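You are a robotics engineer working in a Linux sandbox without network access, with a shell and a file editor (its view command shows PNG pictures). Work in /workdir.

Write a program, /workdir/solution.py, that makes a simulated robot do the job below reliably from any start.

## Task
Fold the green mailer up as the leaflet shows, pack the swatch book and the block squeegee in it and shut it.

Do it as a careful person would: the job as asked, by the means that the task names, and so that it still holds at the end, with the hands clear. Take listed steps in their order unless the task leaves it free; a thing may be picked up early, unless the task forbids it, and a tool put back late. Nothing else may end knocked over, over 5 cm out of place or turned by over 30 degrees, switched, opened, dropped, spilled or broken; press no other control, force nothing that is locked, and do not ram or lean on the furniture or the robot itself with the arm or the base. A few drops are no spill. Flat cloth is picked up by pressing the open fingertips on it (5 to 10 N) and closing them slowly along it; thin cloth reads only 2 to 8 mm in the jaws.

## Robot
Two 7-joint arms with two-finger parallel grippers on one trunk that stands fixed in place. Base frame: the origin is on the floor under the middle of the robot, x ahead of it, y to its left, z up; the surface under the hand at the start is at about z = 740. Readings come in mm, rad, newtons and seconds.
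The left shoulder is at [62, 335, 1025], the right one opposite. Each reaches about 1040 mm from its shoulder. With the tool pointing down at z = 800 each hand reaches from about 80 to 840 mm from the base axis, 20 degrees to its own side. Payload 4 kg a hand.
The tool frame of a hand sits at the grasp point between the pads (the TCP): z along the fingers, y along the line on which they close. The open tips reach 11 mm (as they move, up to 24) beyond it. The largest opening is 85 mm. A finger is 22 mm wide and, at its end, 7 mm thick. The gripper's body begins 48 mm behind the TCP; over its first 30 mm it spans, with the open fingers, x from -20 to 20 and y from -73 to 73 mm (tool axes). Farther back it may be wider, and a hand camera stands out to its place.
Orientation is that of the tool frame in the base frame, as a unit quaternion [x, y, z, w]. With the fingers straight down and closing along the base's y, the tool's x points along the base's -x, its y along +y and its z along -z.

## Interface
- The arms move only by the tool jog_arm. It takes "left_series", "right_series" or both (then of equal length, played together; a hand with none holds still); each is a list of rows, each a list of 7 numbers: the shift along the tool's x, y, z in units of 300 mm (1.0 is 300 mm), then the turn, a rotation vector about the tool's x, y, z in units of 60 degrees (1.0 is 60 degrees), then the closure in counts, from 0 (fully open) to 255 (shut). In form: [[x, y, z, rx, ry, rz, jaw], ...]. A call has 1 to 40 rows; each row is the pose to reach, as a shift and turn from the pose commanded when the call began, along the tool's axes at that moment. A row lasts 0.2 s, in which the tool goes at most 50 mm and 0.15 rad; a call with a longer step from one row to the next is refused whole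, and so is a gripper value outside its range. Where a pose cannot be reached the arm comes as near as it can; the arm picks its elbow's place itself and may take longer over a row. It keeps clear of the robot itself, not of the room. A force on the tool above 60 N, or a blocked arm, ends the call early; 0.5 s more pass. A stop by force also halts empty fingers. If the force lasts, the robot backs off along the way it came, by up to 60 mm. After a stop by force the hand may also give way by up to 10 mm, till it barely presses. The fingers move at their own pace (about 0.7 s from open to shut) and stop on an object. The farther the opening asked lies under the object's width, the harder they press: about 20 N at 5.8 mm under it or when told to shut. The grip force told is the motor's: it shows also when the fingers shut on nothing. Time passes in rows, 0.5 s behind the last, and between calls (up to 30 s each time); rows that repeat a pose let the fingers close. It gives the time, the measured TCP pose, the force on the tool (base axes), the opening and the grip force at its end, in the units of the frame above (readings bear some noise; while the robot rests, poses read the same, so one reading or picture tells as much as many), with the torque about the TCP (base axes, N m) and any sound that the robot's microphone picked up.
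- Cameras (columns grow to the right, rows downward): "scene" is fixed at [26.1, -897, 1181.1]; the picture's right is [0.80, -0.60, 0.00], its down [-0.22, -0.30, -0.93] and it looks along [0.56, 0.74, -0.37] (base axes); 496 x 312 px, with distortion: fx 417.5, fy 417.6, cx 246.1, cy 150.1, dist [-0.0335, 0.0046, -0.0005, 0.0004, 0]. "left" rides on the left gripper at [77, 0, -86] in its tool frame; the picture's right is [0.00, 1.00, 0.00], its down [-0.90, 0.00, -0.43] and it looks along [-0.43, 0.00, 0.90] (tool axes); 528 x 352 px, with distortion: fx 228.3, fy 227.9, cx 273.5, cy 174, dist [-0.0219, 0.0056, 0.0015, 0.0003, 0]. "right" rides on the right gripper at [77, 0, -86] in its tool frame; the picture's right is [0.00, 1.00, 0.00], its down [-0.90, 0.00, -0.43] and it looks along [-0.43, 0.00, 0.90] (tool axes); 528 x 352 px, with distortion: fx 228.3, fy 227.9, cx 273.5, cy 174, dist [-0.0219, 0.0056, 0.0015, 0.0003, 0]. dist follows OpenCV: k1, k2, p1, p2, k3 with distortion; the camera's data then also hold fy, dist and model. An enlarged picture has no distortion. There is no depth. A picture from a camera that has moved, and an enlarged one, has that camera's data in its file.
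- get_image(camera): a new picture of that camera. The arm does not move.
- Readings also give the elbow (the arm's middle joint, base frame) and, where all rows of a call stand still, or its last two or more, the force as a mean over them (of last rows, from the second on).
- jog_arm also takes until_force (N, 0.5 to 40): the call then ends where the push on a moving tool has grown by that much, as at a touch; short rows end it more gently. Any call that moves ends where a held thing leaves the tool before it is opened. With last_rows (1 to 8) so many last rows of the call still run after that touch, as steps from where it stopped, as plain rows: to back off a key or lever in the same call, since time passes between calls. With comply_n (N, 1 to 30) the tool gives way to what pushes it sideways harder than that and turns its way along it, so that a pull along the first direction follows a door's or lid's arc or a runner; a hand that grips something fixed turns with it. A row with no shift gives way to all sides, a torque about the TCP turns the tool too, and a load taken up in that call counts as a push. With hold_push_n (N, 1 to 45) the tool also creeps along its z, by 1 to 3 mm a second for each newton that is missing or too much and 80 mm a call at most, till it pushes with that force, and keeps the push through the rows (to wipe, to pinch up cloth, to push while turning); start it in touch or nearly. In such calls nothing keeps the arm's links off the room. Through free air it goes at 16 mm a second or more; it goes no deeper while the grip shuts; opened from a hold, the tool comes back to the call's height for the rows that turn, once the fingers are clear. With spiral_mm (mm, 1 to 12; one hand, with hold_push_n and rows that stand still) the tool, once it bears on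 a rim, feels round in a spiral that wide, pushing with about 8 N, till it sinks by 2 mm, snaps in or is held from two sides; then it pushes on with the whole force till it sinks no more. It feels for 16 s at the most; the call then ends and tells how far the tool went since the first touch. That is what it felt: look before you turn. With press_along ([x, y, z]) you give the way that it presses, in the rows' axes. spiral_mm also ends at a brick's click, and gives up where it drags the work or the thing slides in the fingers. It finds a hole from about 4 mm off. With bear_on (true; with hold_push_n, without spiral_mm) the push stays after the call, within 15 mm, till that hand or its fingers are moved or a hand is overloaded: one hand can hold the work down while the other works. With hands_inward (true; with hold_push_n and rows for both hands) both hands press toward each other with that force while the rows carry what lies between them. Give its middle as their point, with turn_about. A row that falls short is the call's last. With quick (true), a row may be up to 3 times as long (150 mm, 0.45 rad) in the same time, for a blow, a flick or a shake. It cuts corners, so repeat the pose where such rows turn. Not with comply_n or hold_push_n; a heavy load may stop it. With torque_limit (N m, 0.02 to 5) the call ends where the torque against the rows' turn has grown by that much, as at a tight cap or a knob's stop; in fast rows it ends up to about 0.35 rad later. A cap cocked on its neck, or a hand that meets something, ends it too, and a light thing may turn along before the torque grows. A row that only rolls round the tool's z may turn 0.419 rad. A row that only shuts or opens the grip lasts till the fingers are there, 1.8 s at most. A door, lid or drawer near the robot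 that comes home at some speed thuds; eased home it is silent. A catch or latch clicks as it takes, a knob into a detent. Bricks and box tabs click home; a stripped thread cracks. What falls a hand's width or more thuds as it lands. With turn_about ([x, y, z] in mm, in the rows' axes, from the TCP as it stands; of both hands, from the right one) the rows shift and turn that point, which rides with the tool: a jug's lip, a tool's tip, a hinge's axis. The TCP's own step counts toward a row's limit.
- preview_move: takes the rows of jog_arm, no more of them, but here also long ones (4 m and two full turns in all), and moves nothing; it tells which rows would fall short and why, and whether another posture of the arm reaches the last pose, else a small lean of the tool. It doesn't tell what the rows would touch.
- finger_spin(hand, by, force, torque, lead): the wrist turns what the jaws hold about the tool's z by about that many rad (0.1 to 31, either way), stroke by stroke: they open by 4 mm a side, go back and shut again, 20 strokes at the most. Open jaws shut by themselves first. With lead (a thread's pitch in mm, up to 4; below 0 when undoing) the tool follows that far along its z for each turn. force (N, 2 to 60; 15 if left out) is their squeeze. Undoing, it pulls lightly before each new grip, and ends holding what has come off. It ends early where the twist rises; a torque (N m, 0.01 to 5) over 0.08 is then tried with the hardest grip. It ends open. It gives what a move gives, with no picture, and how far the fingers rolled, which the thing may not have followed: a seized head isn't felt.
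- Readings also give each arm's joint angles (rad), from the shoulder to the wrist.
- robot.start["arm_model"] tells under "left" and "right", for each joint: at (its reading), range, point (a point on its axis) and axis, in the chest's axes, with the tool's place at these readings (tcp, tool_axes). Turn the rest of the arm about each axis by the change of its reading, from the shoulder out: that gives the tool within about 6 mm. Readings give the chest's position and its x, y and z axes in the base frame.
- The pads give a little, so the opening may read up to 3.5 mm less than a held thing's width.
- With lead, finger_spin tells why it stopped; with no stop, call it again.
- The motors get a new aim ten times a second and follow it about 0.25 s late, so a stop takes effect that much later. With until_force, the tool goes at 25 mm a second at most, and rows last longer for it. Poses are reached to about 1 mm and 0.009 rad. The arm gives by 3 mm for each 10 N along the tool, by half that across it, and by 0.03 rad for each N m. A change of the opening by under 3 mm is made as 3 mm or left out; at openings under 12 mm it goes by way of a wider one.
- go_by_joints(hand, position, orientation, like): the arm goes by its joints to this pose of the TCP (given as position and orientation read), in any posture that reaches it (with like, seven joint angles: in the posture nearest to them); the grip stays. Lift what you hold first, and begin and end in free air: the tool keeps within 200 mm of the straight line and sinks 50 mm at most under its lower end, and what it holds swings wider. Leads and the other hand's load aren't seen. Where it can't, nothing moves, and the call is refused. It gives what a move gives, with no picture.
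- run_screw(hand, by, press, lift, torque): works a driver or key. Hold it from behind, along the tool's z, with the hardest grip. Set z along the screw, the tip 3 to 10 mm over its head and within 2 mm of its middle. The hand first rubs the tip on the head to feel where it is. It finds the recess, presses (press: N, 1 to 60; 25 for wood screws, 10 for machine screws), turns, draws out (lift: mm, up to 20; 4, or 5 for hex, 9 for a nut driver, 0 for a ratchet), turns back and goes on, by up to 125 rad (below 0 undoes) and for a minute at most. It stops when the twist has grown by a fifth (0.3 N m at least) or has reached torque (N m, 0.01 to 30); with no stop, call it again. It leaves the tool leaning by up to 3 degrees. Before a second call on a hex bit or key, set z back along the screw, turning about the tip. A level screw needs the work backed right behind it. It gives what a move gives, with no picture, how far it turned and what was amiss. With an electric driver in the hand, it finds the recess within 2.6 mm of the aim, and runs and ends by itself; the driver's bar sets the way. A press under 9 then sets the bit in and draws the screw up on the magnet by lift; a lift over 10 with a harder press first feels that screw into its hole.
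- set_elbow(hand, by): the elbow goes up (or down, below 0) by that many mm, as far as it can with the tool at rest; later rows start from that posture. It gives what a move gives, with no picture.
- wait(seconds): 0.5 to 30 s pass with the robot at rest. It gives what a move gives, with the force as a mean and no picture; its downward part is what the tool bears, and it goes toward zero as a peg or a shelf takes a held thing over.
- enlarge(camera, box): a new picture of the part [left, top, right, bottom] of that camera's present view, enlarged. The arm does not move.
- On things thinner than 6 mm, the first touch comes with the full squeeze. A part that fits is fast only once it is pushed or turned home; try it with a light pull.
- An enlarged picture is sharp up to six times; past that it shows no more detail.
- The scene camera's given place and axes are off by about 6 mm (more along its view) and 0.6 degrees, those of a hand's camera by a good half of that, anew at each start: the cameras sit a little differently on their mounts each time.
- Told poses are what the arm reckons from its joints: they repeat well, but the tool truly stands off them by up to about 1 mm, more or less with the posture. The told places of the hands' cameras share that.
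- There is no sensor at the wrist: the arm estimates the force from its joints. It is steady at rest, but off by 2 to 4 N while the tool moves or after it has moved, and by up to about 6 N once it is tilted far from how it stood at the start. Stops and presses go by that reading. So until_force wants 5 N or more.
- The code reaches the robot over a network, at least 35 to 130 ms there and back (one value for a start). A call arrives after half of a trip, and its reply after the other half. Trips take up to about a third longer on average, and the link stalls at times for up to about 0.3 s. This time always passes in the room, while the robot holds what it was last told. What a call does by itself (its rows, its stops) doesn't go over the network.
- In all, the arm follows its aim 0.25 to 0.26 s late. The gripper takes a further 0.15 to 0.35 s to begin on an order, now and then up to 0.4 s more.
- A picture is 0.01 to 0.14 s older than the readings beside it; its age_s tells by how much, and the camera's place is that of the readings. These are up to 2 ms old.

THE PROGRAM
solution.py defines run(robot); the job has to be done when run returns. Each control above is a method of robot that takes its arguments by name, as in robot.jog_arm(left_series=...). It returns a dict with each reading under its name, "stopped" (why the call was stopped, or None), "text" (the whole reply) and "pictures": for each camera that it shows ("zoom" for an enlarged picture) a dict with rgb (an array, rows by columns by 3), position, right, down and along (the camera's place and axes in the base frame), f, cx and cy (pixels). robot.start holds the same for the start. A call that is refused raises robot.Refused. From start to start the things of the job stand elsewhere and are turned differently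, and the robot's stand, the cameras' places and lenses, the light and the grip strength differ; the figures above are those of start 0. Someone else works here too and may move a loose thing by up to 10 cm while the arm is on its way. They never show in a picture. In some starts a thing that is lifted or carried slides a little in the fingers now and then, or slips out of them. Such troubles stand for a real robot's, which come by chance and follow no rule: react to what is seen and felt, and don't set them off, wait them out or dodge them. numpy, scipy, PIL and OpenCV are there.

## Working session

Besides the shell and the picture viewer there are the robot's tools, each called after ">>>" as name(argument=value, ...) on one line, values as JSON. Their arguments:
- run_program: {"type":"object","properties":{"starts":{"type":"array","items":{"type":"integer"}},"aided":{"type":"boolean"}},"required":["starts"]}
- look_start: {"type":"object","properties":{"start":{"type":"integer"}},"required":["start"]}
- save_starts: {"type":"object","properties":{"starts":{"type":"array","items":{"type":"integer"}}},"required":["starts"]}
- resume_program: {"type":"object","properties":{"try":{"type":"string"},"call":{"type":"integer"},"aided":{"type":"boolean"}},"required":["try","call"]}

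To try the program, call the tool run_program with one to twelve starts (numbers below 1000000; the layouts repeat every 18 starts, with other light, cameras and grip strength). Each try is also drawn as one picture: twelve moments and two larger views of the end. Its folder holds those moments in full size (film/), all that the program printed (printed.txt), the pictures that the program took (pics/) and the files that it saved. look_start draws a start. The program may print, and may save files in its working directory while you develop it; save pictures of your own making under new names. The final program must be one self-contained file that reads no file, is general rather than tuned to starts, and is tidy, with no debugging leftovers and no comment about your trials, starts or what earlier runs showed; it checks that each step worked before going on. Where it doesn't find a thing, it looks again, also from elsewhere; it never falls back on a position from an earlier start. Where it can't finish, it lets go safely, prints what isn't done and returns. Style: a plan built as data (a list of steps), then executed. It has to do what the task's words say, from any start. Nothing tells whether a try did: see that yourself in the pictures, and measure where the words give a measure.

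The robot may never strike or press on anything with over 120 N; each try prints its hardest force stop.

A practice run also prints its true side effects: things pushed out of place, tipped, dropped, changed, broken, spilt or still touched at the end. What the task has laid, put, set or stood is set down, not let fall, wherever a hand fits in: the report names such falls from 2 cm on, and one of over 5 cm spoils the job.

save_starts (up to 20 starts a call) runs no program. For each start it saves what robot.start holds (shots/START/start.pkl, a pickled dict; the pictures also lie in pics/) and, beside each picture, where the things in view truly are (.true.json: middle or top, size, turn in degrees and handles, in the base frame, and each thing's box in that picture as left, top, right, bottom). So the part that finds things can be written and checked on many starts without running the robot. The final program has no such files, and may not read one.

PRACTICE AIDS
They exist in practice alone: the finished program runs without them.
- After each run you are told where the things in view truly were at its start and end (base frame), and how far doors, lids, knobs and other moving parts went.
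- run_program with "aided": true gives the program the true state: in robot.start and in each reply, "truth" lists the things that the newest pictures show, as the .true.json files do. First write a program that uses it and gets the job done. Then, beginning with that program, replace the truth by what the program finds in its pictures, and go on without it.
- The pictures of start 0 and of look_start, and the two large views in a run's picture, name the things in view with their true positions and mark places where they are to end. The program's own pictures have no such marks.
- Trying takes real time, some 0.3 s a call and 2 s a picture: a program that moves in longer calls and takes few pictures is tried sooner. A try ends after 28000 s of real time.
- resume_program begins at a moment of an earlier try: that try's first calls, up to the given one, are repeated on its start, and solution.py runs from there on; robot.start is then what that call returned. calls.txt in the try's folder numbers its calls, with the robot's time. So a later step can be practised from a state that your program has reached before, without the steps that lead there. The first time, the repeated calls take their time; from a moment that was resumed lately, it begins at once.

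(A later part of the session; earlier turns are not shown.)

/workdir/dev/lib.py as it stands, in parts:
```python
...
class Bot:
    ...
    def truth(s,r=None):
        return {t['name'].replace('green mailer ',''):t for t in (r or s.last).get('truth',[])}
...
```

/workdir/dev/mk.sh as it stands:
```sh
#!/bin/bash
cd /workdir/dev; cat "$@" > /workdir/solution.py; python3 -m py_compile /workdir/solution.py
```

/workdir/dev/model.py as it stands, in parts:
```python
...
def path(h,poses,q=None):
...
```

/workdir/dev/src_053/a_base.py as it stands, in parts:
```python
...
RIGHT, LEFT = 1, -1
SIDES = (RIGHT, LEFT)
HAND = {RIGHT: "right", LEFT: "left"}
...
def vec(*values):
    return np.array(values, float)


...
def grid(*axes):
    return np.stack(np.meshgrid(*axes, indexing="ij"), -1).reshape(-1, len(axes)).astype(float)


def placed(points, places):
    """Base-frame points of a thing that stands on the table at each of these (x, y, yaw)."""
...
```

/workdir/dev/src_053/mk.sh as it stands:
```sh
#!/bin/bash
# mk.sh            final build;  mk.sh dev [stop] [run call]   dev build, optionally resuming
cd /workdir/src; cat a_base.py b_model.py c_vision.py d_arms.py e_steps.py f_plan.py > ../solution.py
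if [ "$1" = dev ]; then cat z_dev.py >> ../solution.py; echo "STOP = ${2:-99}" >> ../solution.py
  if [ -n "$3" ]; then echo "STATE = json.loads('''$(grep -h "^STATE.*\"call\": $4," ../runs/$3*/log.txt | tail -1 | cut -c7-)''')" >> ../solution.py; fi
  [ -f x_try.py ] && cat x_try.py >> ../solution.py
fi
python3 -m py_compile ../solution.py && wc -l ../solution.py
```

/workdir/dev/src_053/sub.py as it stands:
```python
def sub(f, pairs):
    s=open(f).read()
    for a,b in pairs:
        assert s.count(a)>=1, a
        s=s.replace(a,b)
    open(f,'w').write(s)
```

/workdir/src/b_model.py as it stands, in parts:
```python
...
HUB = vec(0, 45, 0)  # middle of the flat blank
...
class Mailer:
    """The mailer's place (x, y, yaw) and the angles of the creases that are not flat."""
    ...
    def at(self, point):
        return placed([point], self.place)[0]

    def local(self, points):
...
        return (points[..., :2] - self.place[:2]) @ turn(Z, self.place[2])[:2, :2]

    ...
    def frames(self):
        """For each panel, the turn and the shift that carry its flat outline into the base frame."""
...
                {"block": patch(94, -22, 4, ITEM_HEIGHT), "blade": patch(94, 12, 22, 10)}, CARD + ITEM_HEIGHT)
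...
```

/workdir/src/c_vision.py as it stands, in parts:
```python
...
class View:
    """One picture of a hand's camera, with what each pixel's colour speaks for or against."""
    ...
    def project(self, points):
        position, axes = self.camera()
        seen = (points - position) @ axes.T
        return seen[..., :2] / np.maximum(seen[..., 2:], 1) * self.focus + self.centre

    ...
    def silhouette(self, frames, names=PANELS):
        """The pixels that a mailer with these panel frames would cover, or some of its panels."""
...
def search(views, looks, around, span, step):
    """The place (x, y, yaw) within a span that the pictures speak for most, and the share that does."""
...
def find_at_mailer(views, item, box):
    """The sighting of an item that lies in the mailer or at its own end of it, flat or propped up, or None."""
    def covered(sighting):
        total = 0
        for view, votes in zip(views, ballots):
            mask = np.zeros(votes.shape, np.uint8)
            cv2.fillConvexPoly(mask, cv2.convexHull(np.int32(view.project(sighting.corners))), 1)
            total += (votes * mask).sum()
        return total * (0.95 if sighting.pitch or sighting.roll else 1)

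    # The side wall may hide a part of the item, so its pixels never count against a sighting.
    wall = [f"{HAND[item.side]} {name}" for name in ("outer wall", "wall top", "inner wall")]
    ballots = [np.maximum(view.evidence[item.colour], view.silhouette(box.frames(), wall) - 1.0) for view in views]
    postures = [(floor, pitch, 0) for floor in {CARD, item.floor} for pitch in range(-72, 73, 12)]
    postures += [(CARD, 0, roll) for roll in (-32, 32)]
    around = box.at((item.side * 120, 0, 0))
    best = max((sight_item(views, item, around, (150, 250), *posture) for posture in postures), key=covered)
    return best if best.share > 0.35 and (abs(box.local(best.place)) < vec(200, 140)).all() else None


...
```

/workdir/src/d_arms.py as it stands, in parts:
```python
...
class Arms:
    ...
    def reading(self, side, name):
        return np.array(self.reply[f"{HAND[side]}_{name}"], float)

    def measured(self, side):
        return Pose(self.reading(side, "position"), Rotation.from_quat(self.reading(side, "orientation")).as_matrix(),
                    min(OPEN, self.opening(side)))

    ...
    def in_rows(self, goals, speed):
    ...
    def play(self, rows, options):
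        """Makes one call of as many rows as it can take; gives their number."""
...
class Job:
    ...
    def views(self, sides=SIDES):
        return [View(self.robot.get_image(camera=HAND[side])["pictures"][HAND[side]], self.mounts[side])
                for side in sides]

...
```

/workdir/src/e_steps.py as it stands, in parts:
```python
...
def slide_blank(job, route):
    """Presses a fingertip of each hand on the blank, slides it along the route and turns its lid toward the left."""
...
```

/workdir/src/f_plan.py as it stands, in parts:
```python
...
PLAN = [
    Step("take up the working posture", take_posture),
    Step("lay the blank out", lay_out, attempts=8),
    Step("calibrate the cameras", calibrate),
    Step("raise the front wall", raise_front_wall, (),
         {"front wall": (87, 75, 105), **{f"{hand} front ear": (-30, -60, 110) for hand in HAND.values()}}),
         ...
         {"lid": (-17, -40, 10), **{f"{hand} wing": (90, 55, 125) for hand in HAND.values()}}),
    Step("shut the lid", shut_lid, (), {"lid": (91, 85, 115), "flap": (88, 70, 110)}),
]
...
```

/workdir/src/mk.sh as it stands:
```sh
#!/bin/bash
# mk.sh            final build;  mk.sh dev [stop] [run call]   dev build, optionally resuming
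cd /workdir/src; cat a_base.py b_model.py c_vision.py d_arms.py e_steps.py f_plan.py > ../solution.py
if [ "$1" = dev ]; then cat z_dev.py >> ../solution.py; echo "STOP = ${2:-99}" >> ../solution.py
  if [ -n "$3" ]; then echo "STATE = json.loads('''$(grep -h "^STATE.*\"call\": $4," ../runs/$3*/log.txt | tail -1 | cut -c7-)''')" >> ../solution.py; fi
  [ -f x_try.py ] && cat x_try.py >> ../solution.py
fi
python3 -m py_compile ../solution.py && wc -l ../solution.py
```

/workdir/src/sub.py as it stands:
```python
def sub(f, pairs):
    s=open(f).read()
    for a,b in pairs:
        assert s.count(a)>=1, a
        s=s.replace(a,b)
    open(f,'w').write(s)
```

```bash
cd /workdir/runs; for d in 052* 053* 062*; do echo -n "$d: "; python3 - $d <<'E'
import sys,re
L=open(sys.argv[1]+'/log.txt').read().split('\n'); o=[]
for i,l in enumerate(L):
    if ' lift_edge ' in l and ' lift_edge ' not in L[i-1]:
        h = 1 if 'front' in L[i-1] else 0
        m=re.search(r'\[(.*?)\] F\[(.*?)\]', l.split('|')[h]); p=[float(x) for x in m[1].split()]; f=[float(x) for x in m[2].split()]
        o.append(f"{'fl'[1-h]} x{p[0]:.0f} z{p[2]:.1f} F{abs(f[1]):.0f},{f[2]:.0f}")
print(' | '.join(o))
E
done
cd /workdir/src; cat > x_try.py <<'E'
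def replay(job):
    import ast
    arms = job.arms
    route = np.array([(569, -127), (530, -127), (530, 0), (530, 0.)]); route[0] = job.box.at(HUB)[:2]
    real = arms.move
    def move(paths, speed=200, **k):
        if len(paths[LEFT]) == 1:
            if speed == 60: arms.pose.update({s: p[0] for s, p in paths.items()})
            return
        rows = arms.in_rows([{s: paths[s][i] for s in SIDES} for i in range(len(paths[LEFT]))], speed)
        print(len(rows), 'rows')
        for a, b in ((0, 4), (4, 10), (10, 16), (16, 21), (21, 26), (26, 28), (28, 30), (30, 32), (32, 34)):
            arms.play(rows[a:b], {}); arms.pose.update(rows[b - 1]); job.views([RIGHT])
            m = SPY.truth['green mailer']; B = Mailer((*m['centre'][:2], m['yaw']))
            print(b, B.place, *[f"| uv{B.local(arms.measured(s).position)} z{arms.measured(s).position[2]:.1f} F{arms.reading(s, 'wrist_force')}" for s in (LEFT, RIGHT)], (arms.reply['stopped'] or '')[:60])
        raise SystemExit
    arms.move = move
    try: slide_blank(job, route)
    except SystemExit: pass
PLAN[1] = PLAN[1]._replace(action=replay)
E
grep -m1 '"step": 1,' ../runs/062_start9/log.txt | cut -c1-260; ./mk.sh dev 1 062_start9 41
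```

```text
052_start1: f x497 z762.9 F10,8 | l x496 z763.8 F10,5
052_start3: f x597 z763.9 F11,5 | l x580 z764.1 F13,7
052_start4: f x515 z763.7 F11,6 | l x459 z763.8 F12,9
052_start5: f x598 z763.5 F13,4 | l x580 z763.8 F12,6
053_start10: f x491 z764.0 F15,10 | l x484 z763.8 F12,4
053_start11: f x494 z764.0 F12,8 | l x483 z763.7 F10,8
053_start12: f x494 z763.8 F13,11 | l x473 z763.9 F16,7
053_start7: f x444 z763.8 F15,8 | l x430 z763.6 F16,5
053_start8: f x487 z763.8 F15,8 | l x492 z763.9 F14,6
062_start0: f x503 z763.6 F14,8 | l x485 z764.0 F16,10
062_start13: f x560 z764.0 F11,8 | l x527 z763.9 F12,8
062_start14: f x575 z763.9 F12,7 | l x520 z763.9 F11,9
062_start15: f x491 z763.8 F12,9 | l x494 z763.9 F14,7
062_start16: f x539 z764.3 F10,8 | l x534 z763.5 F14,6
062_start17: f x520 z763.7 F14,9 | l x469 z764.0 F10,8
062_start2: f x565 z763.6 F10,8 | f x566 z763.4 F7,6 | l x527 z763.8 F15,9
062_start6: f x615 z763.6 F11,7 | l x563 z764.0 F12,8
062_start9: f x549 z763.9 F12,9 | l x537 z763.6 F12,8
STATE {"step": 1, "call": 41, "ok": false, "place": [526.5241315150348, -112.13190233341216, -109.00077082514649], "angles": {}, "middle": 528.0, "places": {"swatch book": [747.7777777777778, 297.77777777777777, 0.0], "block squeegee": [642.0, -418.22222222222
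1428 ../solution.py
```

>>> resume_program(try="062_start9", call=36, aided=true)

```text
start 9: the program ran to its end; ended at 81 s after 18 calls; force stops 1, the hardest at 60 N; side effects: mailer right inner is still touched; picture: runs/063_start9/film.png
truly, at the start (base frame, mm): green mailer middle [527.0, -115.0, 741.0], turned -109.0 degrees; swatch book middle [651.0, 229.0, 749.0], turned -71.0 degrees; green mailer inside top [531.0, -116.0, 743.0], turned -109.0 degrees; block squeegee middle [637.0, -317.0, 748.0], turned -63.0 degrees; green mailer left inner wall middle [589.0, 66.0, 741.0], turned to 0.0 degrees (shut 90.0, open 0.0); green mailer left wall top middle [578.0, 35.0, 741.0], turned to 0.0 degrees (shut 90.0, open 0.0); green mailer left front ear middle [483.0, 22.0, 741.0], turned to -0.0 degrees (shut 90.0, open 0.0); green mailer left outer wall middle [567.0, 3.0, 741.0], turned to -0.0 degrees (shut 90.0, open 0.0); green mailer right inner wall middle [466.0, -296.0, 741.0], turned to 0.0 degrees (shut 90.0, open 0.0); green mailer right wall top middle [477.0, -264.0, 741.0], turned to 0.0 degrees (shut 90.0, open 0.0); green mailer right outer wall middle [487.0, -232.0, 741.0], turned to -0.0 degrees (shut 90.0, open 0.0); green mailer right front ear middle [409.0, -196.0, 741.0], turned to -0.0 degrees (shut 90.0, open 0.0); green mailer left back ear middle [646.0, -34.0, 741.0], turned to 0.0 degrees (shut 90.0, open 0.0); green mailer right back ear middle [572.0, -251.0, 741.0], turned to 0.0 degrees (shut 90.0, open 0.0); green mailer front wall middle [445.0, -87.0, 741.0], turned to 0.0 degrees (shut 90.0, open 0.0); green mailer right lid wing middle [658.0, -269.0, 741.0], turned to 0.0 degrees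 (shut 90.0, open 0.0)
truly, at the end (base frame, mm): green mailer middle [541.0, -20.0, 742.0], turned -70.0 degrees; swatch book middle [739.0, 300.0, 749.0], turned -180.0 degrees; green mailer inside top [545.0, -18.0, 743.0], turned -70.0 degrees; block squeegee middle [644.0, -421.0, 748.0], turned 0.0 degrees; green mailer right wall top middle [594.0, -168.0, 741.0], turned to -0.1 degrees (shut 90.0, open 0.0); green mailer right inner wall middle [605.0, -199.0, 741.0], turned to 0.1 degrees (shut 90.0, open 0.0); green mailer right outer wall middle [583.0, -136.0, 742.0], turned to -0.0 degrees (shut 90.0, open 0.0); green mailer left front ear middle [421.0, 60.0, 742.0], turned to 0.0 degrees (shut 90.0, open 0.0); green mailer left inner wall middle [476.0, 160.0, 742.0], turned to 0.2 degrees (shut 90.0, open 0.0); green mailer right back ear middle [660.0, -99.0, 742.0], turned to 0.1 degrees (shut 90.0, open 0.0); green mailer left wall top middle [487.0, 129.0, 742.0], turned to -0.2 degrees (shut 90.0, open 0.0); green mailer left outer wall middle [499.0, 97.0, 742.0], turned to 0.0 degrees (shut 90.0, open 0.0); green mailer right front ear middle [499.0, -157.0, 742.0], turned to 0.1 degrees (shut 90.0, open 0.0); green mailer right lid wing middle [739.0, -59.0, 742.0], turned to 0.1 degrees (shut 90.0, open 0.0); green mailer back wall middle [623.0, 10.0, 741.0], turned to 0.0 degrees (shut 90.0, open 0.0); green mailer left back ear middle [582.0, 118.0, 742.0], turned to 0.1 degrees (shut 90.0, open 0.0)
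truly, parts that move: green mailer left inner wall turns from 90 (shut) to 0 (open) degrees: 0 at the start, 0 to 0.2 on the way, 0.2 at the end; green mailer left wall top turns from 90 (shut) to 0 (open) degrees: 0 at the start, -0.2 to 0 on the way, -0.2 at the end; green mailer left front ear turns from 90 (shut) to 0 (open) degrees: -0 at the start, -0 to -0 on the way, 0 at the end; green mailer left outer wall turns from 90 (shut) to 0 (open) degrees: -0 at the start, -0 to -0 on the way, 0 at the end; green mailer right inner wall turns from 90 (shut) to 0 (open) degrees: 0 at the start, 0 to 0.5 on the way, 0.1 at the end; green mailer right wall top turns from 90 (shut) to 0 (open) degrees: 0 at the start, -0.4 to 0 on the way, -0.1 at the end; green mailer right outer wall turns from 90 (shut) to 0 (open) degrees: -0 at the start, -0 to -0 on the way, -0 at the end; green mailer right front ear turns from 90 (shut) to 0 (open) degrees: -0 at the start, -0 to 0.1 on the way, 0.1 at the end
37 rows
4 [ 511. -114. -109.] | uv[-190.    13.8] z766.6 F[4.3 0.6 9.2] | uv[188.4  -8.4] z766.4 F[ 7.   1.  16.8] 
10 [ 500.  -72. -110.] | uv[-200.6    4.1] z766.3 F[-0.9 -4.7 10.9] | uv[179.7 -12.7] z766.5 F[ 0.  -8.9 21.1] 
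16 [ 501.  -12. -111.] | uv[-208.9   -3.9] z766.3 F[-1.9 -3.7  9.2] | uv[171.6 -14.2] z766.5 F[-0.2 -9.1 19.7] 
21 [ 510.  -15. -101.] | uv[-207.3  -20.1] z766.2 F[ 5.3 -0.1  9.6] | uv[171.1 -12.5] z766.6 F[-8.3  2.8 18.8] 
26 [522. -20. -87.] | uv[-204.9  -38.7] z766.5 F[ 5.6  1.2 10.3] | uv[171.8  -8.4] z766.6 F[-6.   1.3 17.7] 
28 [527. -21. -82.] | uv[-203.2  -48.3] z766.5 F[ 5.4  3.4 12.1] | uv[172.2  -4.9] z766.6 F[-8.5  1.5 16.7] 
30 [533. -21. -76.] | uv[-202.7  -54.7] z766.3 F[ 5.3  3.2 13.2] | uv[172.4  -5.3] z766.5 F[-9.2 -1.5 16.4] 
32 [539. -20. -71.] | uv[-201.5  -68.1] z763.8 F[-2.   0.9  1.1] | uv[172.   -3.8] z767.0 F[-2.1  1.7  3.2] stopped in row 2 (left hand): the force on the tool passed i
34 [541. -20. -70.] | uv[-194.4  -87.2] z764.0 F[ 0.5  0.5 -0.9] | uv[171.2  15.2] z766.9 F[-0.3 -0.8  4.1] 
DONE
```

```bash
cd /workdir/runs; python3 - <<'E'
import re,glob,ast
for d in sorted(glob.glob('05[23]*')+glob.glob('062*')):
    L=open(d+'/log.txt').read().split('\n'); F=[]
    for i,l in enumerate(L):
        if ' slide_blank ' in l and ' slide_blank ' not in L[i-1]:
            f=lambda k:[float(re.search(r'F\[(.*?)\]',h)[1].split()[2]) for h in L[k].split('|')]
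            F.append('%.0f,%.0f'%tuple(a-b for a,b in zip(f(i+1),f(i))))
    b=[x for l in open(d+'/steps.txt') if 'lay_out' in l for x in ast.literal_eval(re.search(r'\[\[.*?\]\]',l)[0])]
    y=[]; [y.append(x) for x in b if not y or max(abs(p-q) for p,q in zip(x,y[-1]))>3]
    print(d[4:], F, [x[2] for x in y], 'y0', y[0][1])
E
cd /workdir/src; cat > t_item.py <<'E'
import sys, json, glob
sys.path.insert(0,'/workdir')
from PIL import Image
src=''.join(open(f'/workdir/src/{n}.py').read() for n in ('a_base','b_model','c_vision')); exec(src)
def load(run, name, mounts):
    p=json.load(open(f'/workdir/runs/{run}/pics/{name}.json')); p['rgb']=np.array(Image.open(f'/workdir/runs/{run}/pics/{name}.png').convert('RGB'))
    return View(p, vec(*mounts['1' if 'right' in name else '-1'])), p['rgb']
def state(run, call):
    return [s for s in (json.loads(l[6:]) for l in open(f'/workdir/runs/{run}/log.txt') if l.startswith('STATE')) if s['call']<=call][-1]
if __name__=='__main__':
    run='062_start2'; S=state(run,265); names=[f[-13:-4] for f in sorted(glob.glob(f'/workdir/runs/{run}/pics/2[56]*right.png'))]; print(names)
    V=[load(run,n,S['mounts']) for n in names if 259<=int(n[:3])<=265][-3:]
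    rows=[np.hstack([rgb[60:300,100:440] for v,rgb in V]), np.hstack([np.uint8(np.dstack([(v.evidence['squeegee'][60:300,100:440].clip(-1,1)+1)*127]*3)) for v,rgb in V])]
    Image.fromarray(np.vstack(rows)).save('/workdir/dev/v.png')
E
python3 t_item.py
```

```text
start1 ['10,12'] [-25, -2] y0 -17
start3 ['16,10'] [-8, -1] y0 48
start4 ['21,15', '17,12', '18,14'] [167, 105, 54, 5] y0 15
start5 ['12,16', '14,11'] [-66, -8, -1] y0 -70
start10 ['14,26', '13,14', '15,14'] [-124, -71, -12, -2] y0 -5
start11 ['13,17', '11,16', '17,13'] [-96, -43, -6, -2] y0 7
start12 ['18,20', '14,20', '17,14'] [-105, -58, -5, -1] y0 115
start7 ['13,17', '17,22', '19,20', '15,19', '16,16'] [-171, -114, -103, -50, -6, -1] y0 47
start8 ['14,19', '15,15'] [-89, -31, -4] y0 -20
start0 ['16,16', '18,10'] [-9, -6, -1] y0 -181
start13 ['15,15', '16,12', '20,12', '13,15'] [163, 101, 49, 5, 1] y0 -104
start14 ['19,17', '23,14', '17,13'] [142, 95, 38, 4] y0 -219
start15 ['11,13', '8,17', '13,16'] [-151, -89, -27, -3] y0 -57
start16 ['10,22', '10,19', '13,18'] [-131, -82, -21, -3] y0 -120
start17 [] [4] y0 -7
start2 ['20,12', '14,14', '16,17'] [108, 57, 6, 2] y0 52
start6 ['23,14'] [42, 4] y0 79
start9 ['11,17', '12,15', '18,12'] [-109, -76, -15, -2] y0 -127
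['250_right', '264_right']
```

View /workdir/dev/v.png

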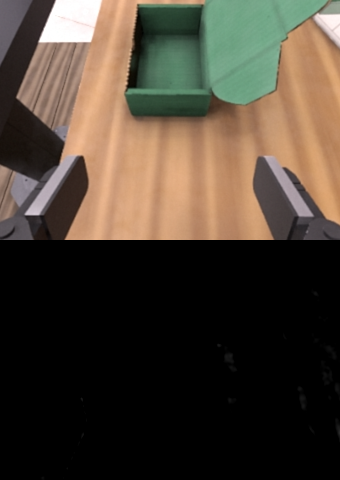

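```bash
cd /workdir/src; python3 - <<'E'
from sub import sub
s=open('t_item.py').read()
s=s[:s.index("if __name__")]+'''def pics(run):
    calls=[int(l.split()[0]) for l in open(f'/workdir/runs/{run}/calls.txt') if 'get_image' in l]
    names=[f.split('/')[-1][:-4] for f in sorted(glob.glob(f'/workdir/runs/{run}/pics/*.png')) if '/000_' not in f]
    assert len(calls)==len(names), (len(calls), len(names))
    return dict(zip(calls,names))
if __name__=='__main__':
    run='062_start2'; S=state(run,265); P=pics(run)
    V=[load(run,P[c],S['mounts']) for c in sorted(P) if c<=265][-3:]
    rows=[np.hstack([rgb[20:230,100:440] for v,rgb in V]), np.hstack([np.uint8(np.dstack([(v.evidence['squeegee'][20:230,100:440].clip(-1,1)+1)*127]*3)) for v,rgb in V])]
    Image.fromarray(np.vstack(rows)).save('/workdir/dev/v.png')
'''
open('t_item.py','w').write(s)
E
python3 t_item.py
```

```text
(no output)
```

View /workdir/dev/v.png

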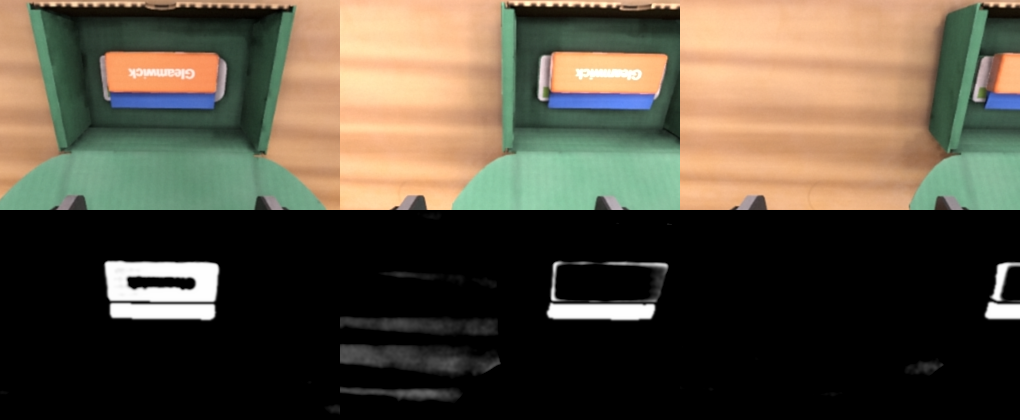

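```bash
cd /workdir/src; cat > t_col.py <<'E'
from t_item import *
import re
for d in sorted(glob.glob('/workdir/runs/062*'))+sorted(glob.glob('/workdir/runs/060*')):
    run=d.split('/')[-1]; P=pics(run) if '062' in run else None
    if not P: continue
    S=[s for s in (json.loads(l[6:]) for l in open(d+'/log.txt') if l.startswith('STATE')) if s['step']==12][-1]
    o=[]
    for c in [c for c in sorted(P) if c<=S['call']][-3:-1]:
        v,rgb=load(run,P[c],S['mounts']); box=Mailer(S['place'],S['angles'])
        rgb=cv2.GaussianBlur(np.float32(rgb),(0,0),.7); r,g,b=np.log(rgb+10).transpose(2,0,1)
        warm=(r-b>.35)&(r-g>.08)&(g-b>.15)
        m=np.zeros(r.shape,np.uint8); cv2.fillConvexPoly(m,cv2.convexHull(np.int32(v.project(placed(grid([-45,45],[-24,24],[37]),box.place)))),1)
        top=warm&(m>0); wood=warm&(cv2.dilate(v.silhouette(box.frames()),np.ones((15,15)))==0)
        o.append(f"R{np.median(rgb[top][:,0]):.0f} "+' '.join(f"{n}:{np.median(L[top])-np.median(L[warm]):.2f}/{np.percentile(L[wood],97)-np.median(L[warm]):.2f}" for n,L in (('rg',r-g),('rb',r-b),('gb',g-b))))
    print(run[4:], ' | '.join(o))
E
python3 t_col.py
```

```text
start0 R230 rg:0.31/0.05 rb:0.53/0.13 gb:0.21/0.09 | R232 rg:0.26/0.05 rb:0.41/0.14 gb:0.15/0.10
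start13 R229 rg:0.16/0.04 rb:0.27/0.11 gb:0.11/0.09 | R247 rg:0.09/0.04 rb:0.12/0.13 gb:0.03/0.09
start14 R226 rg:0.30/0.04 rb:0.54/0.12 gb:0.24/0.09 | R244 rg:0.25/0.05 rb:0.41/0.13 gb:0.15/0.10
start15 R252 rg:0.30/0.04 rb:0.55/0.12 gb:0.25/0.09 | R254 rg:0.18/0.04 rb:0.33/0.12 gb:0.15/0.09
start16 R242 rg:0.35/0.04 rb:0.61/0.11 gb:0.26/0.08 | R242 rg:0.30/0.05 rb:0.51/0.14 gb:0.20/0.10
start17 R232 rg:0.31/0.05 rb:0.53/0.13 gb:0.21/0.09 | R244 rg:0.27/0.04 rb:0.42/0.13 gb:0.14/0.09
start2 R254 rg:0.14/0.04 rb:0.29/0.11 gb:0.15/0.07 | R255 rg:0.04/0.04 rb:0.11/0.12 gb:0.07/0.09
start6 R244 rg:0.35/0.05 rb:0.61/0.10 gb:0.25/0.07 | R231 rg:0.32/0.05 rb:0.55/0.13 gb:0.22/0.08
start9 R239 rg:0.29/0.03 rb:0.51/0.11 gb:0.22/0.08 | R236 rg:0.24/0.04 rb:0.38/0.12 gb:0.14/0.09
```

```bash
cd /workdir/src; python3 - <<'E'
from sub import sub
s=open('c_vision.py').read()
a=s.index('    # The side wall may hide'); b=s.index('    postures = [(floor')
s=s[:a]+'''    ballots = list(map(ballot, views))
'''+s[b:]
open('c_vision.py','w').write(s)
sub('c_vision.py', [
('''    def covered(sighting):''', '''    def ballot(view):
        """The side wall may hide a part of the item, and in glare the squeegee takes the table's colour."""
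        wall = [f"{HAND[item.side]} {name}" for name in ("outer wall", "wall top", "inner wall")]
        glare = (item is SQUEEGEE) * 2 * view.evidence["wood"] * view.silhouette(box.frames())
        return np.maximum(np.minimum(view.evidence[item.colour] + glare, 1), view.silhouette(box.frames(), wall) - 1.0)

    def covered(sighting):'''),
("(0.95 if", "(0.92 if"),
])
sub('x_try.py', [("[(569, -127), (530, -127), (530, 0), (530, 0.)]); route[0] = job.box.at(HUB)[:2]", "[(0, 0), (423, 16), (423, 0), (423, 0.)]); route[0] = job.box.at(HUB)[:2]; route[1, 1] = route[0, 1]"),
 ("((0, 4), (4, 10), (10, 16), (16, 21), (21, 26), (26, 28), (28, 30), (30, 32), (32, 34))", "((0, 4), (4, 7), (7, 8), (8, 9), (9, 10), (10, 11), (11, 13), (13, 16))")])
sub('f_plan.py', [('"lid": (91, 85, 115), "flap": (88, 70, 110)', '"lid": (91, 82, 125), "flap": (88, 62, 115)')])
E
cat > t_fam.py <<'E'
from t_item import *
for run in [d.split('/')[-1] for d in sorted(glob.glob('/workdir/runs/062*'))]:
    P=pics(run); o=[]
    for S in [s for s in (json.loads(l[6:]) for l in open(f'/workdir/runs/{run}/log.txt') if l.startswith('STATE')) if s['step']==12]:
        box=Mailer(S['place'],S['angles']); V=[load(run,P[c],S['mounts'])[0] for c in sorted(P) if c<=S['call']][-3:]
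        r=find_at_mailer(V,SQUEEGEE,box); o.append((np.round(box.local(r.place)).tolist(),r.floor,r.pitch,r.roll))
    print(run[4:],o,end='; ')
E
python3 t_fam.py; ./mk.sh dev 1 053_start7 52
```

```text
start0 [([-1.0, 5.0], 20.0, 0, 0)]; start13 [([2.0, 1.0], 20.0, 0, 0)]; start14 [([-1.0, 2.0], 20.0, 0, 0)]; start15 [([1.0, 0.0], 20.0, 0, 0)]; start16 [([-1.0, 4.0], 20.0, 0, 0)]; start17 [([-3.0, 1.0], 20.0, 0, 0)]; start2 [([2.0, 3.0], 20.0, 0, 0), ([-0.0, 3.0], 20.0, 0, 0)]; start6 [([3.0, -1.0], 20.0, 0, 0)]; start9 [([-1.0, 2.0], 20.0, 0, 0)]; 1432 ../solution.py
```

>>> resume_program(try="053_start7", call=47, aided=true)

```text
start 7: the program ran to its end; ended at 108 s after 16 calls; force stops 0; side effects: mailer right inner is still touched; mailer left inner is still touched; picture: runs/064_start7/film.png
truly, at the start (base frame, mm): green mailer middle [500.0, 95.0, 741.0], turned -171.0 degrees; swatch book middle [436.0, 377.0, 749.0], turned 168.0 degrees; green mailer inside top [500.0, 92.0, 743.0], turned -171.0 degrees; block squeegee middle [565.0, -274.0, 748.0], turned -142.0 degrees; green mailer front wall middle [487.0, 181.0, 741.0], turned to 0.0 degrees (shut 90.0, open 0.0); green mailer left front ear middle [600.0, 198.0, 741.0], turned to -0.0 degrees (shut 90.0, open 0.0); green mailer right lid wing middle [423.0, -92.0, 741.0], turned to 0.0 degrees (shut 90.0, open 0.0); green mailer lid middle [526.0, -75.0, 741.0], turned to -0.0 degrees (shut 90.0, open 0.0); green mailer tuck flap middle [539.0, -156.0, 741.0], turned to -0.0 degrees (shut 90.0, open 0.0); green mailer right back ear middle [399.0, -7.0, 741.0], turned to 0.0 degrees (shut 90.0, open 0.0); green mailer back wall middle [513.0, 9.0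, 741.0], turned to -0.0 degrees (shut 90.0, open 0.0); green mailer right front ear middle [373.0, 163.0, 741.0], turned to -0.0 degrees (shut 90.0, open 0.0); green mailer left outer wall middle [622.0, 114.0, 741.0], turned to -0.0 degrees (shut 90.0, open 0.0); green mailer left lid wing middle [630.0, -60.0, 741.0], turned to 0.0 degrees (shut 90.0, open 0.0); green mailer right outer wall middle [377.0, 76.0, 741.0], turned to -0.0 degrees (shut 90.0, open 0.0); green mailer left wall top middle [656.0, 120.0, 741.0], turned to 0.0 degrees (shut 90.0, open 0.0)
truly, at the end (base frame, mm): green mailer middle [372.0, 2.0, 742.0], turned -85.0 degrees; swatch book middle [433.0, 385.0, 749.0], turned 180.0 degrees; green mailer inside top [376.0, 2.0, 743.0], turned -85.0 degrees; block squeegee middle [559.0, -385.0, 748.0], turned 0.0 degrees; green mailer left inner wall middle [356.0, 192.0, 741.0], turned to 0.5 degrees (shut 90.0, open 0.0); green mailer left wall top middle [359.0, 159.0, 741.0], turned to -0.4 degrees (shut 90.0, open 0.0); green mailer right inner wall middle [388.0, -189.0, 741.0], turned to 0.4 degrees (shut 90.0, open 0.0); green mailer right wall top middle [386.0, -155.0, 741.0], turned to -0.3 degrees (shut 90.0, open 0.0); green mailer left outer wall middle [362.0, 125.0, 742.0], turned to -0.0 degrees (shut 90.0, open 0.0); green mailer right outer wall middle [383.0, -122.0, 742.0], turned to -0.0 degrees (shut 90.0, open 0.0); green mailer right back ear middle [467.0, -105.0, 742.0], turned to 0.2 degrees (shut 90.0, open 0.0); green mailer left back ear middle [448.0, 124.0, 742.0], turned to 0.3 degrees (shut 90.0, open 0.0); green mailer left front ear middle [277.0, 109.0, 742.0], turned to 0.1 degrees (shut 90.0, open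 0.0); green mailer right front ear middle [297.0, -120.0, 742.0], turned to 0.4 degrees (shut 90.0, open 0.0); green mailer right lid wing middle [554.0, -88.0, 742.0], turned to 0.1 degrees (shut 90.0, open 0.0); green mailer left lid wing middle [536.0, 120.0, 742.0], turned to 0.2 degrees (shut 90.0, open 0.0)
truly, parts that move: green mailer front wall turns from 90 (shut) to 0 (open) degrees: 0 at the start, 0 to 0 on the way, 0 at the end; green mailer left front ear turns from 90 (shut) to 0 (open) degrees: -0 at the start, -0.1 to 0.1 on the way, 0.1 at the end; green mailer right lid wing turns from 90 (shut) to 0 (open) degrees: 0 at the start, -0.1 to 0.1 on the way, 0.1 at the end; green mailer lid turns from 90 (shut) to 0 (open) degrees: -0 at the start, -0 to -0 on the way, 0 at the end; green mailer tuck flap turns from 90 (shut) to 0 (open) degrees: -0 at the start, -0 to 0.4 on the way, 0.4 at the end; green mailer right back ear turns from 90 (shut) to 0 (open) degrees: 0 at the start, 0 to 0.2 on the way, 0.2 at the end; green mailer back wall turns from 90 (shut) to 0 (open) degrees: -0 at the start, -0.1 to -0 on the way, -0 at the end; green mailer right front ear turns from 90 (shut) to 0 (open) degrees: -0 at the start, -0 to 0.4 on the way, 0.4 at the end
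25 rows
4 [ 389.   31. -114.] | uv[-182.1   20.8] z766.2 F[-1.8  7.7 19.1] | uv[196.   -1.8] z766.5 F[ 1.   7.1 18.6] 
7 [ 386.   24. -109.] | uv[-180.3   18.8] z766.4 F[ 5.3 -0.7 13.9] | uv[198.1   0.9] z766.5 F[-8.7  3.5 21. ] 
8 [ 384.   22. -107.] | uv[-179.9   13.7] z766.3 F[ 3.6 -2.3 12.8] | uv[198.9   5.9] z766.5 F[-9.7  2.2 22.7] 
9 [ 382.   20. -104.] | uv[-179.6   13.6] z766.4 F[ 3.7 -2.8 16.7] | uv[199.2   9. ] z766.6 F[-7.7  3.  21.5] 
10 [ 381.   18. -102.] | uv[-179.3    8.9] z766.2 F[ 5.5 -2.  13.2] | uv[198.6  14. ] z766.6 F[-9.   3.9 20.8] 
11 [379.  16. -99.] | uv[-178.9    8.7] z766.4 F[ 4.5 -1.9 13.3] | uv[199.3  16.6] z766.6 F[-9.6  3.3 20.5] 
13 [377.  11. -94.] | uv[-177.9    4.4] z766.3 F[ 5.5  0.6 17.6] | uv[199.6  24.5] z766.5 F[-8.6  1.6 21. ] 
16 [372.   2. -85.] | uv[-177.     2.6] z766.2 F[ 4.5  3.2 17.5] | uv[198.7  33.1] z766.6 F[-8.8 -2.1 17.3] 
DONE
```

```bash
cd /workdir; ls; ls src; cat mk.sh; wc -l src/*.py; ls runs | tail -30
```

```text
__pycache__
dev
geo.py
pics
runs
shots
solution.py
src
start0
summ.py
a_base.py
b_model.py
c_vision.py
d_arms.py
e_steps.py
f_plan.py
mk.sh
sub.py
t_col.py
t_ev.py
t_fam.py
t_item.py
t_mock.py
t_off.py
x_try.py
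z_dev.py
   86 src/a_base.py
  127 src/b_model.py
  226 src/c_vision.py
  184 src/d_arms.py
  637 src/e_steps.py
   70 src/f_plan.py
    6 src/sub.py
   15 src/t_col.py
   13 src/t_ev.py
    7 src/t_fam.py
   19 src/t_item.py
   62 src/t_mock.py
   18 src/t_off.py
   20 src/x_try.py
   80 src/z_dev.py
 1570 total
051_start5
051_start6
052_start1
052_start3
052_start4
052_start5
053_start10
053_start11
053_start12
053_start7
053_start8
054_start8
055_start8
056_start8
057_start8
058_start8
059_start8
060_start8
061_start8
062_start0
062_start13
062_start14
062_start15
062_start16
062_start17
062_start2
062_start6
062_start9
063_start9
064_start7cat: mk.sh: No such file or directory
```

```bash
cd /workdir/src; cat a_base.py b_model.py
```

```text
"""Folds the green mailer, packs the swatch book and the block squeegee in it and shuts it.

Lengths are in mm, angles in degrees.  The mailer's frame has its origin on the table under the
middle of the base, u along the long side, v toward the lid and z up.  A side is RIGHT or LEFT;
it names a hand and also the end of the mailer (u = side * ...) at which that hand works.
"""
import re
from collections import namedtuple

import cv2
import numpy as np
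from scipy.spatial.transform import Rotation

RIGHT, LEFT = 1, -1
SIDES = (RIGHT, LEFT)
HAND = {RIGHT: "right", LEFT: "left"}
TABLE = 740.0
X, Y, Z = np.eye(3)
OPEN, SHUT = 85.0, 0.0


class Fault(Exception):
    """A step cannot go on as planned."""


# ---------------------------------------------------------------- geometry

Pose = namedtuple("Pose", "position axes width")


def vec(*values):
    return np.array(values, float)


def cos_sin(angle):
    return np.cos(np.radians(angle)), np.sin(np.radians(angle))


def wrap(angle, period=360):
    return (angle + period / 2) % period - period / 2


def turn(axis, angle):
    return cv2.Rodrigues(axis * np.radians(angle))[0]


def aim(toward, lean, camera):
    """Tool axes: the wrist leans toward one azimuth and the camera stands out toward another."""
    return turn(Z, toward) @ turn(Y, lean) @ turn(Z, camera - toward) @ np.diag([1.0, -1.0, -1.0])


def from_side(side, lean):
    """Tool axes, in the mailer's frame, for a hand that comes in over its own end, camera on top."""
    return aim(90 - 90 * side, lean, 90 + 90 * side)


def finger_reach(width):
    """How far the fingertips stand beyond the TCP at this opening."""
    return np.sqrt(57.5 ** 2 - (width / 2 - 5.7) ** 2) - 33


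def tips_at(point, axes, width=SHUT, edge=(0, 0)):
    """The pose that puts the fingertips' middle, or a place beside it (tool x, y), on a point."""
    return Pose(point - axes @ vec(*edge, finger_reach(width)), axes, width)


def shifted(pose, by):
    return pose._replace(position=pose.position + by)


def opened(pose, width):
    return pose._replace(width=width)


def grid(*axes):
    return np.stack(np.meshgrid(*axes, indexing="ij"), -1).reshape(-1, len(axes)).astype(float)


def placed(points, places):
    """Base-frame points of a thing that stands on the table at each of these (x, y, yaw)."""
    x, y, yaw = np.asarray(places, float).T[..., None]
    cos, sin = cos_sin(yaw)
    u, v, z = np.asarray(points, float).T
    return np.stack([x + u * cos - v * sin, y + u * sin + v * cos, TABLE + z + 0 * x], -1)


# ---------------------------------------------------------------- the things

CARD = 3.0
HUB = vec(0, 45, 0)  # middle of the flat blank
BLANK_RADIUS = 241
LID_HINGE = vec(0, 56.8, 62.7)
LID_LENGTH = 109.5

Panel = namedtuple("Panel", "parent hinge axis outline")


def cut_panels():
    """The blank's panels, parents first, with their hinges and outlines as they lie flat."""
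    def across(parent, hinge, way, half):
        return Panel(parent, vec(0, hinge, 0), way * X, half + [(-u, v) for u, v in half[::-1]])

    panels = {
        "base": across(None, 0, 1, [(93.3, -56.5), (93.3, 56.5)]),
        "front wall": across("base", -56.5, -1, [(89.9, -56.5), (89.9, -116.5)]),
        "back wall": across("base", 56.5, 1, [(89.9, 56.5), (89.9, 117.7)]),
        "lid": across("back wall", 117.7, 1, [(82, 117.7), (82, 227.2)]),
        "flap": across("lid", 227.2, 1, [(80, 227.2), (80, 262), (74, 275), (61, 281)]),
    }
    ear = [(89.9, 59), (136, 59), (140.5, 63), (140.5, 100), (117, 113), (89.9, 114.5)]
    wing = [(82, 119), (91, 121), (100, 126), (115, 140), (131.5, 165), (131.5, 201), (82, 218)]
    for side, hand in HAND.items():
        for name, parent, outline in (
                ("front ear", "front wall", [(u, -v) for u, v in ear]),
                ("back ear", "back wall", ear),
                ("wing", "lid", wing),
                ("outer wall", "base", [(93.3, -57), (154.3, -57), (154.3, 57), (93.3, 57)]),
                ("wall top", f"{hand} outer wall", [(154.3, -54), (161.2, -54), (161.2, 54), (154.3, 54)]),
                ("inner wall", f"{hand} wall top", [(161.2, -53), (218.5, -50), (218.5, 50), (161.2, 53)])):
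            hinge = vec(side * outline[0][0], 0, 0)
            panels[f"{hand} {name}"] = Panel(parent, hinge, -side * Y, [(side * u, v) for u, v in outline])
    return {name: panel._replace(outline=np.float32(panel.outline)) for name, panel in panels.items()}


PANELS = cut_panels()


def rim_samples():
    """Points along all panels' outlines: their panel's number, their place and the outline's direction."""
    rows = []
    for number, panel in enumerate(PANELS.values()):
        for a, b in zip(panel.outline, np.roll(panel.outline, -1, 0)):
            length = np.linalg.norm(b - a)
            count = int(length // 7)
            rows += [(number, *(a + (b - a) * (i + 0.5) / count), 0, *(b - a) / length, 0) for i in range(count)]
    rows = np.array(rows)
    return rows[:, 0].astype(int), rows[:, 1:4], rows[:, 4:]


RIM_PANEL, RIM_POINT, RIM_WAY = rim_samples()


class Mailer:
    """The mailer's place (x, y, yaw) and the angles of the creases that are not flat."""

    def __init__(self, place, angles=()):
        self.place, self.angles = vec(*place), dict(angles)

    def moved(self, place):
        return Mailer(place, self.angles)

    def bent(self, angles):
        return Mailer(self.place, {**self.angles, **angles})

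    def angle(self, name):
        return self.angles.get(name, 0.0)

    def at(self, point):
        return placed([point], self.place)[0]

    def local(self, points):
        """The u and v of points in the base frame."""
        return (points[..., :2] - self.place[:2]) @ turn(Z, self.place[2])[:2, :2]

    def tips(self, point, axes, width=SHUT, edge=(0, 0)):
        """As tips_at, with the point and the axes given in the mailer's frame."""
        return tips_at(self.at(point), turn(Z, self.place[2]) @ axes, width, edge)

    def lowest_tip(self, point, axes, width=SHUT):
        """As tips, for the lowest edge of leaning fingertips."""
        rising = np.clip(axes[2, :2] * 20, -1, 1)
        return self.tips(point, axes, width, -rising * vec(11, 5.5 if width == SHUT else 0))

    def frames(self):
        """For each panel, the turn and the shift that carry its flat outline into the base frame."""
        frames = {"base": (turn(Z, self.place[2]), self.at((0, 0, CARD / 2)))}
        for name, panel in list(PANELS.items())[1:]:
            axes, origin = frames[panel.parent]
            folded = axes @ turn(panel.axis, self.angle(name))
            frames[name] = folded, origin + (axes - folded) @ panel.hinge
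        return [np.array(part) for part in zip(*frames.values())]

    def surface(self, spacing):
        """Points spread over all panels, in the mailer's frame."""
        flat = grid(np.arange(-210, 220, spacing), np.arange(-110, 280, spacing), [0])
        points = []
        for panel, axes, origin in zip(PANELS.values(), *self.moved((0, 0, 0)).frames()):
            inside = [cv2.pointPolygonTest(panel.outline, (u, v), False) > 0 for u, v, _ in flat]
            points.append(flat[inside] @ axes.T + origin - TABLE * Z)
        return np.vstack(points)


def patch(length, low, high, z):
    return grid(np.linspace(-length / 2, length / 2, 9), np.linspace(low, high, 4), [z])


def border(length, width, z):
    return np.vstack([grid(np.linspace(-length / 2, length / 2, 7), [-width / 2, width / 2], [z]),
                      grid([-length / 2, length / 2], [-width / 4, 0, width / 4], [z])])


# colour: the evidence for any part of it; looks: each kind of evidence with the points where it is expected
# floor: the height at which it lies when packed
Item = namedtuple("Item", "name side length width colour looks floor")
ITEM_HEIGHT = 17.0
BOOK = Item("swatch book", LEFT, 120, 42, "book",
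            {"book": patch(112, -18, 18, ITEM_HEIGHT),
             "beside book": np.vstack([border(130, 52, ITEM_HEIGHT), border(160, 82, 0)])}, CARD)
SQUEEGEE = Item("block squeegee", RIGHT, 100, 50, "squeegee",
                {"block": patch(94, -22, 4, ITEM_HEIGHT), "blade": patch(94, 12, 22, 10)}, CARD + ITEM_HEIGHT)
ITEMS = (BOOK, SQUEEGEE)
```

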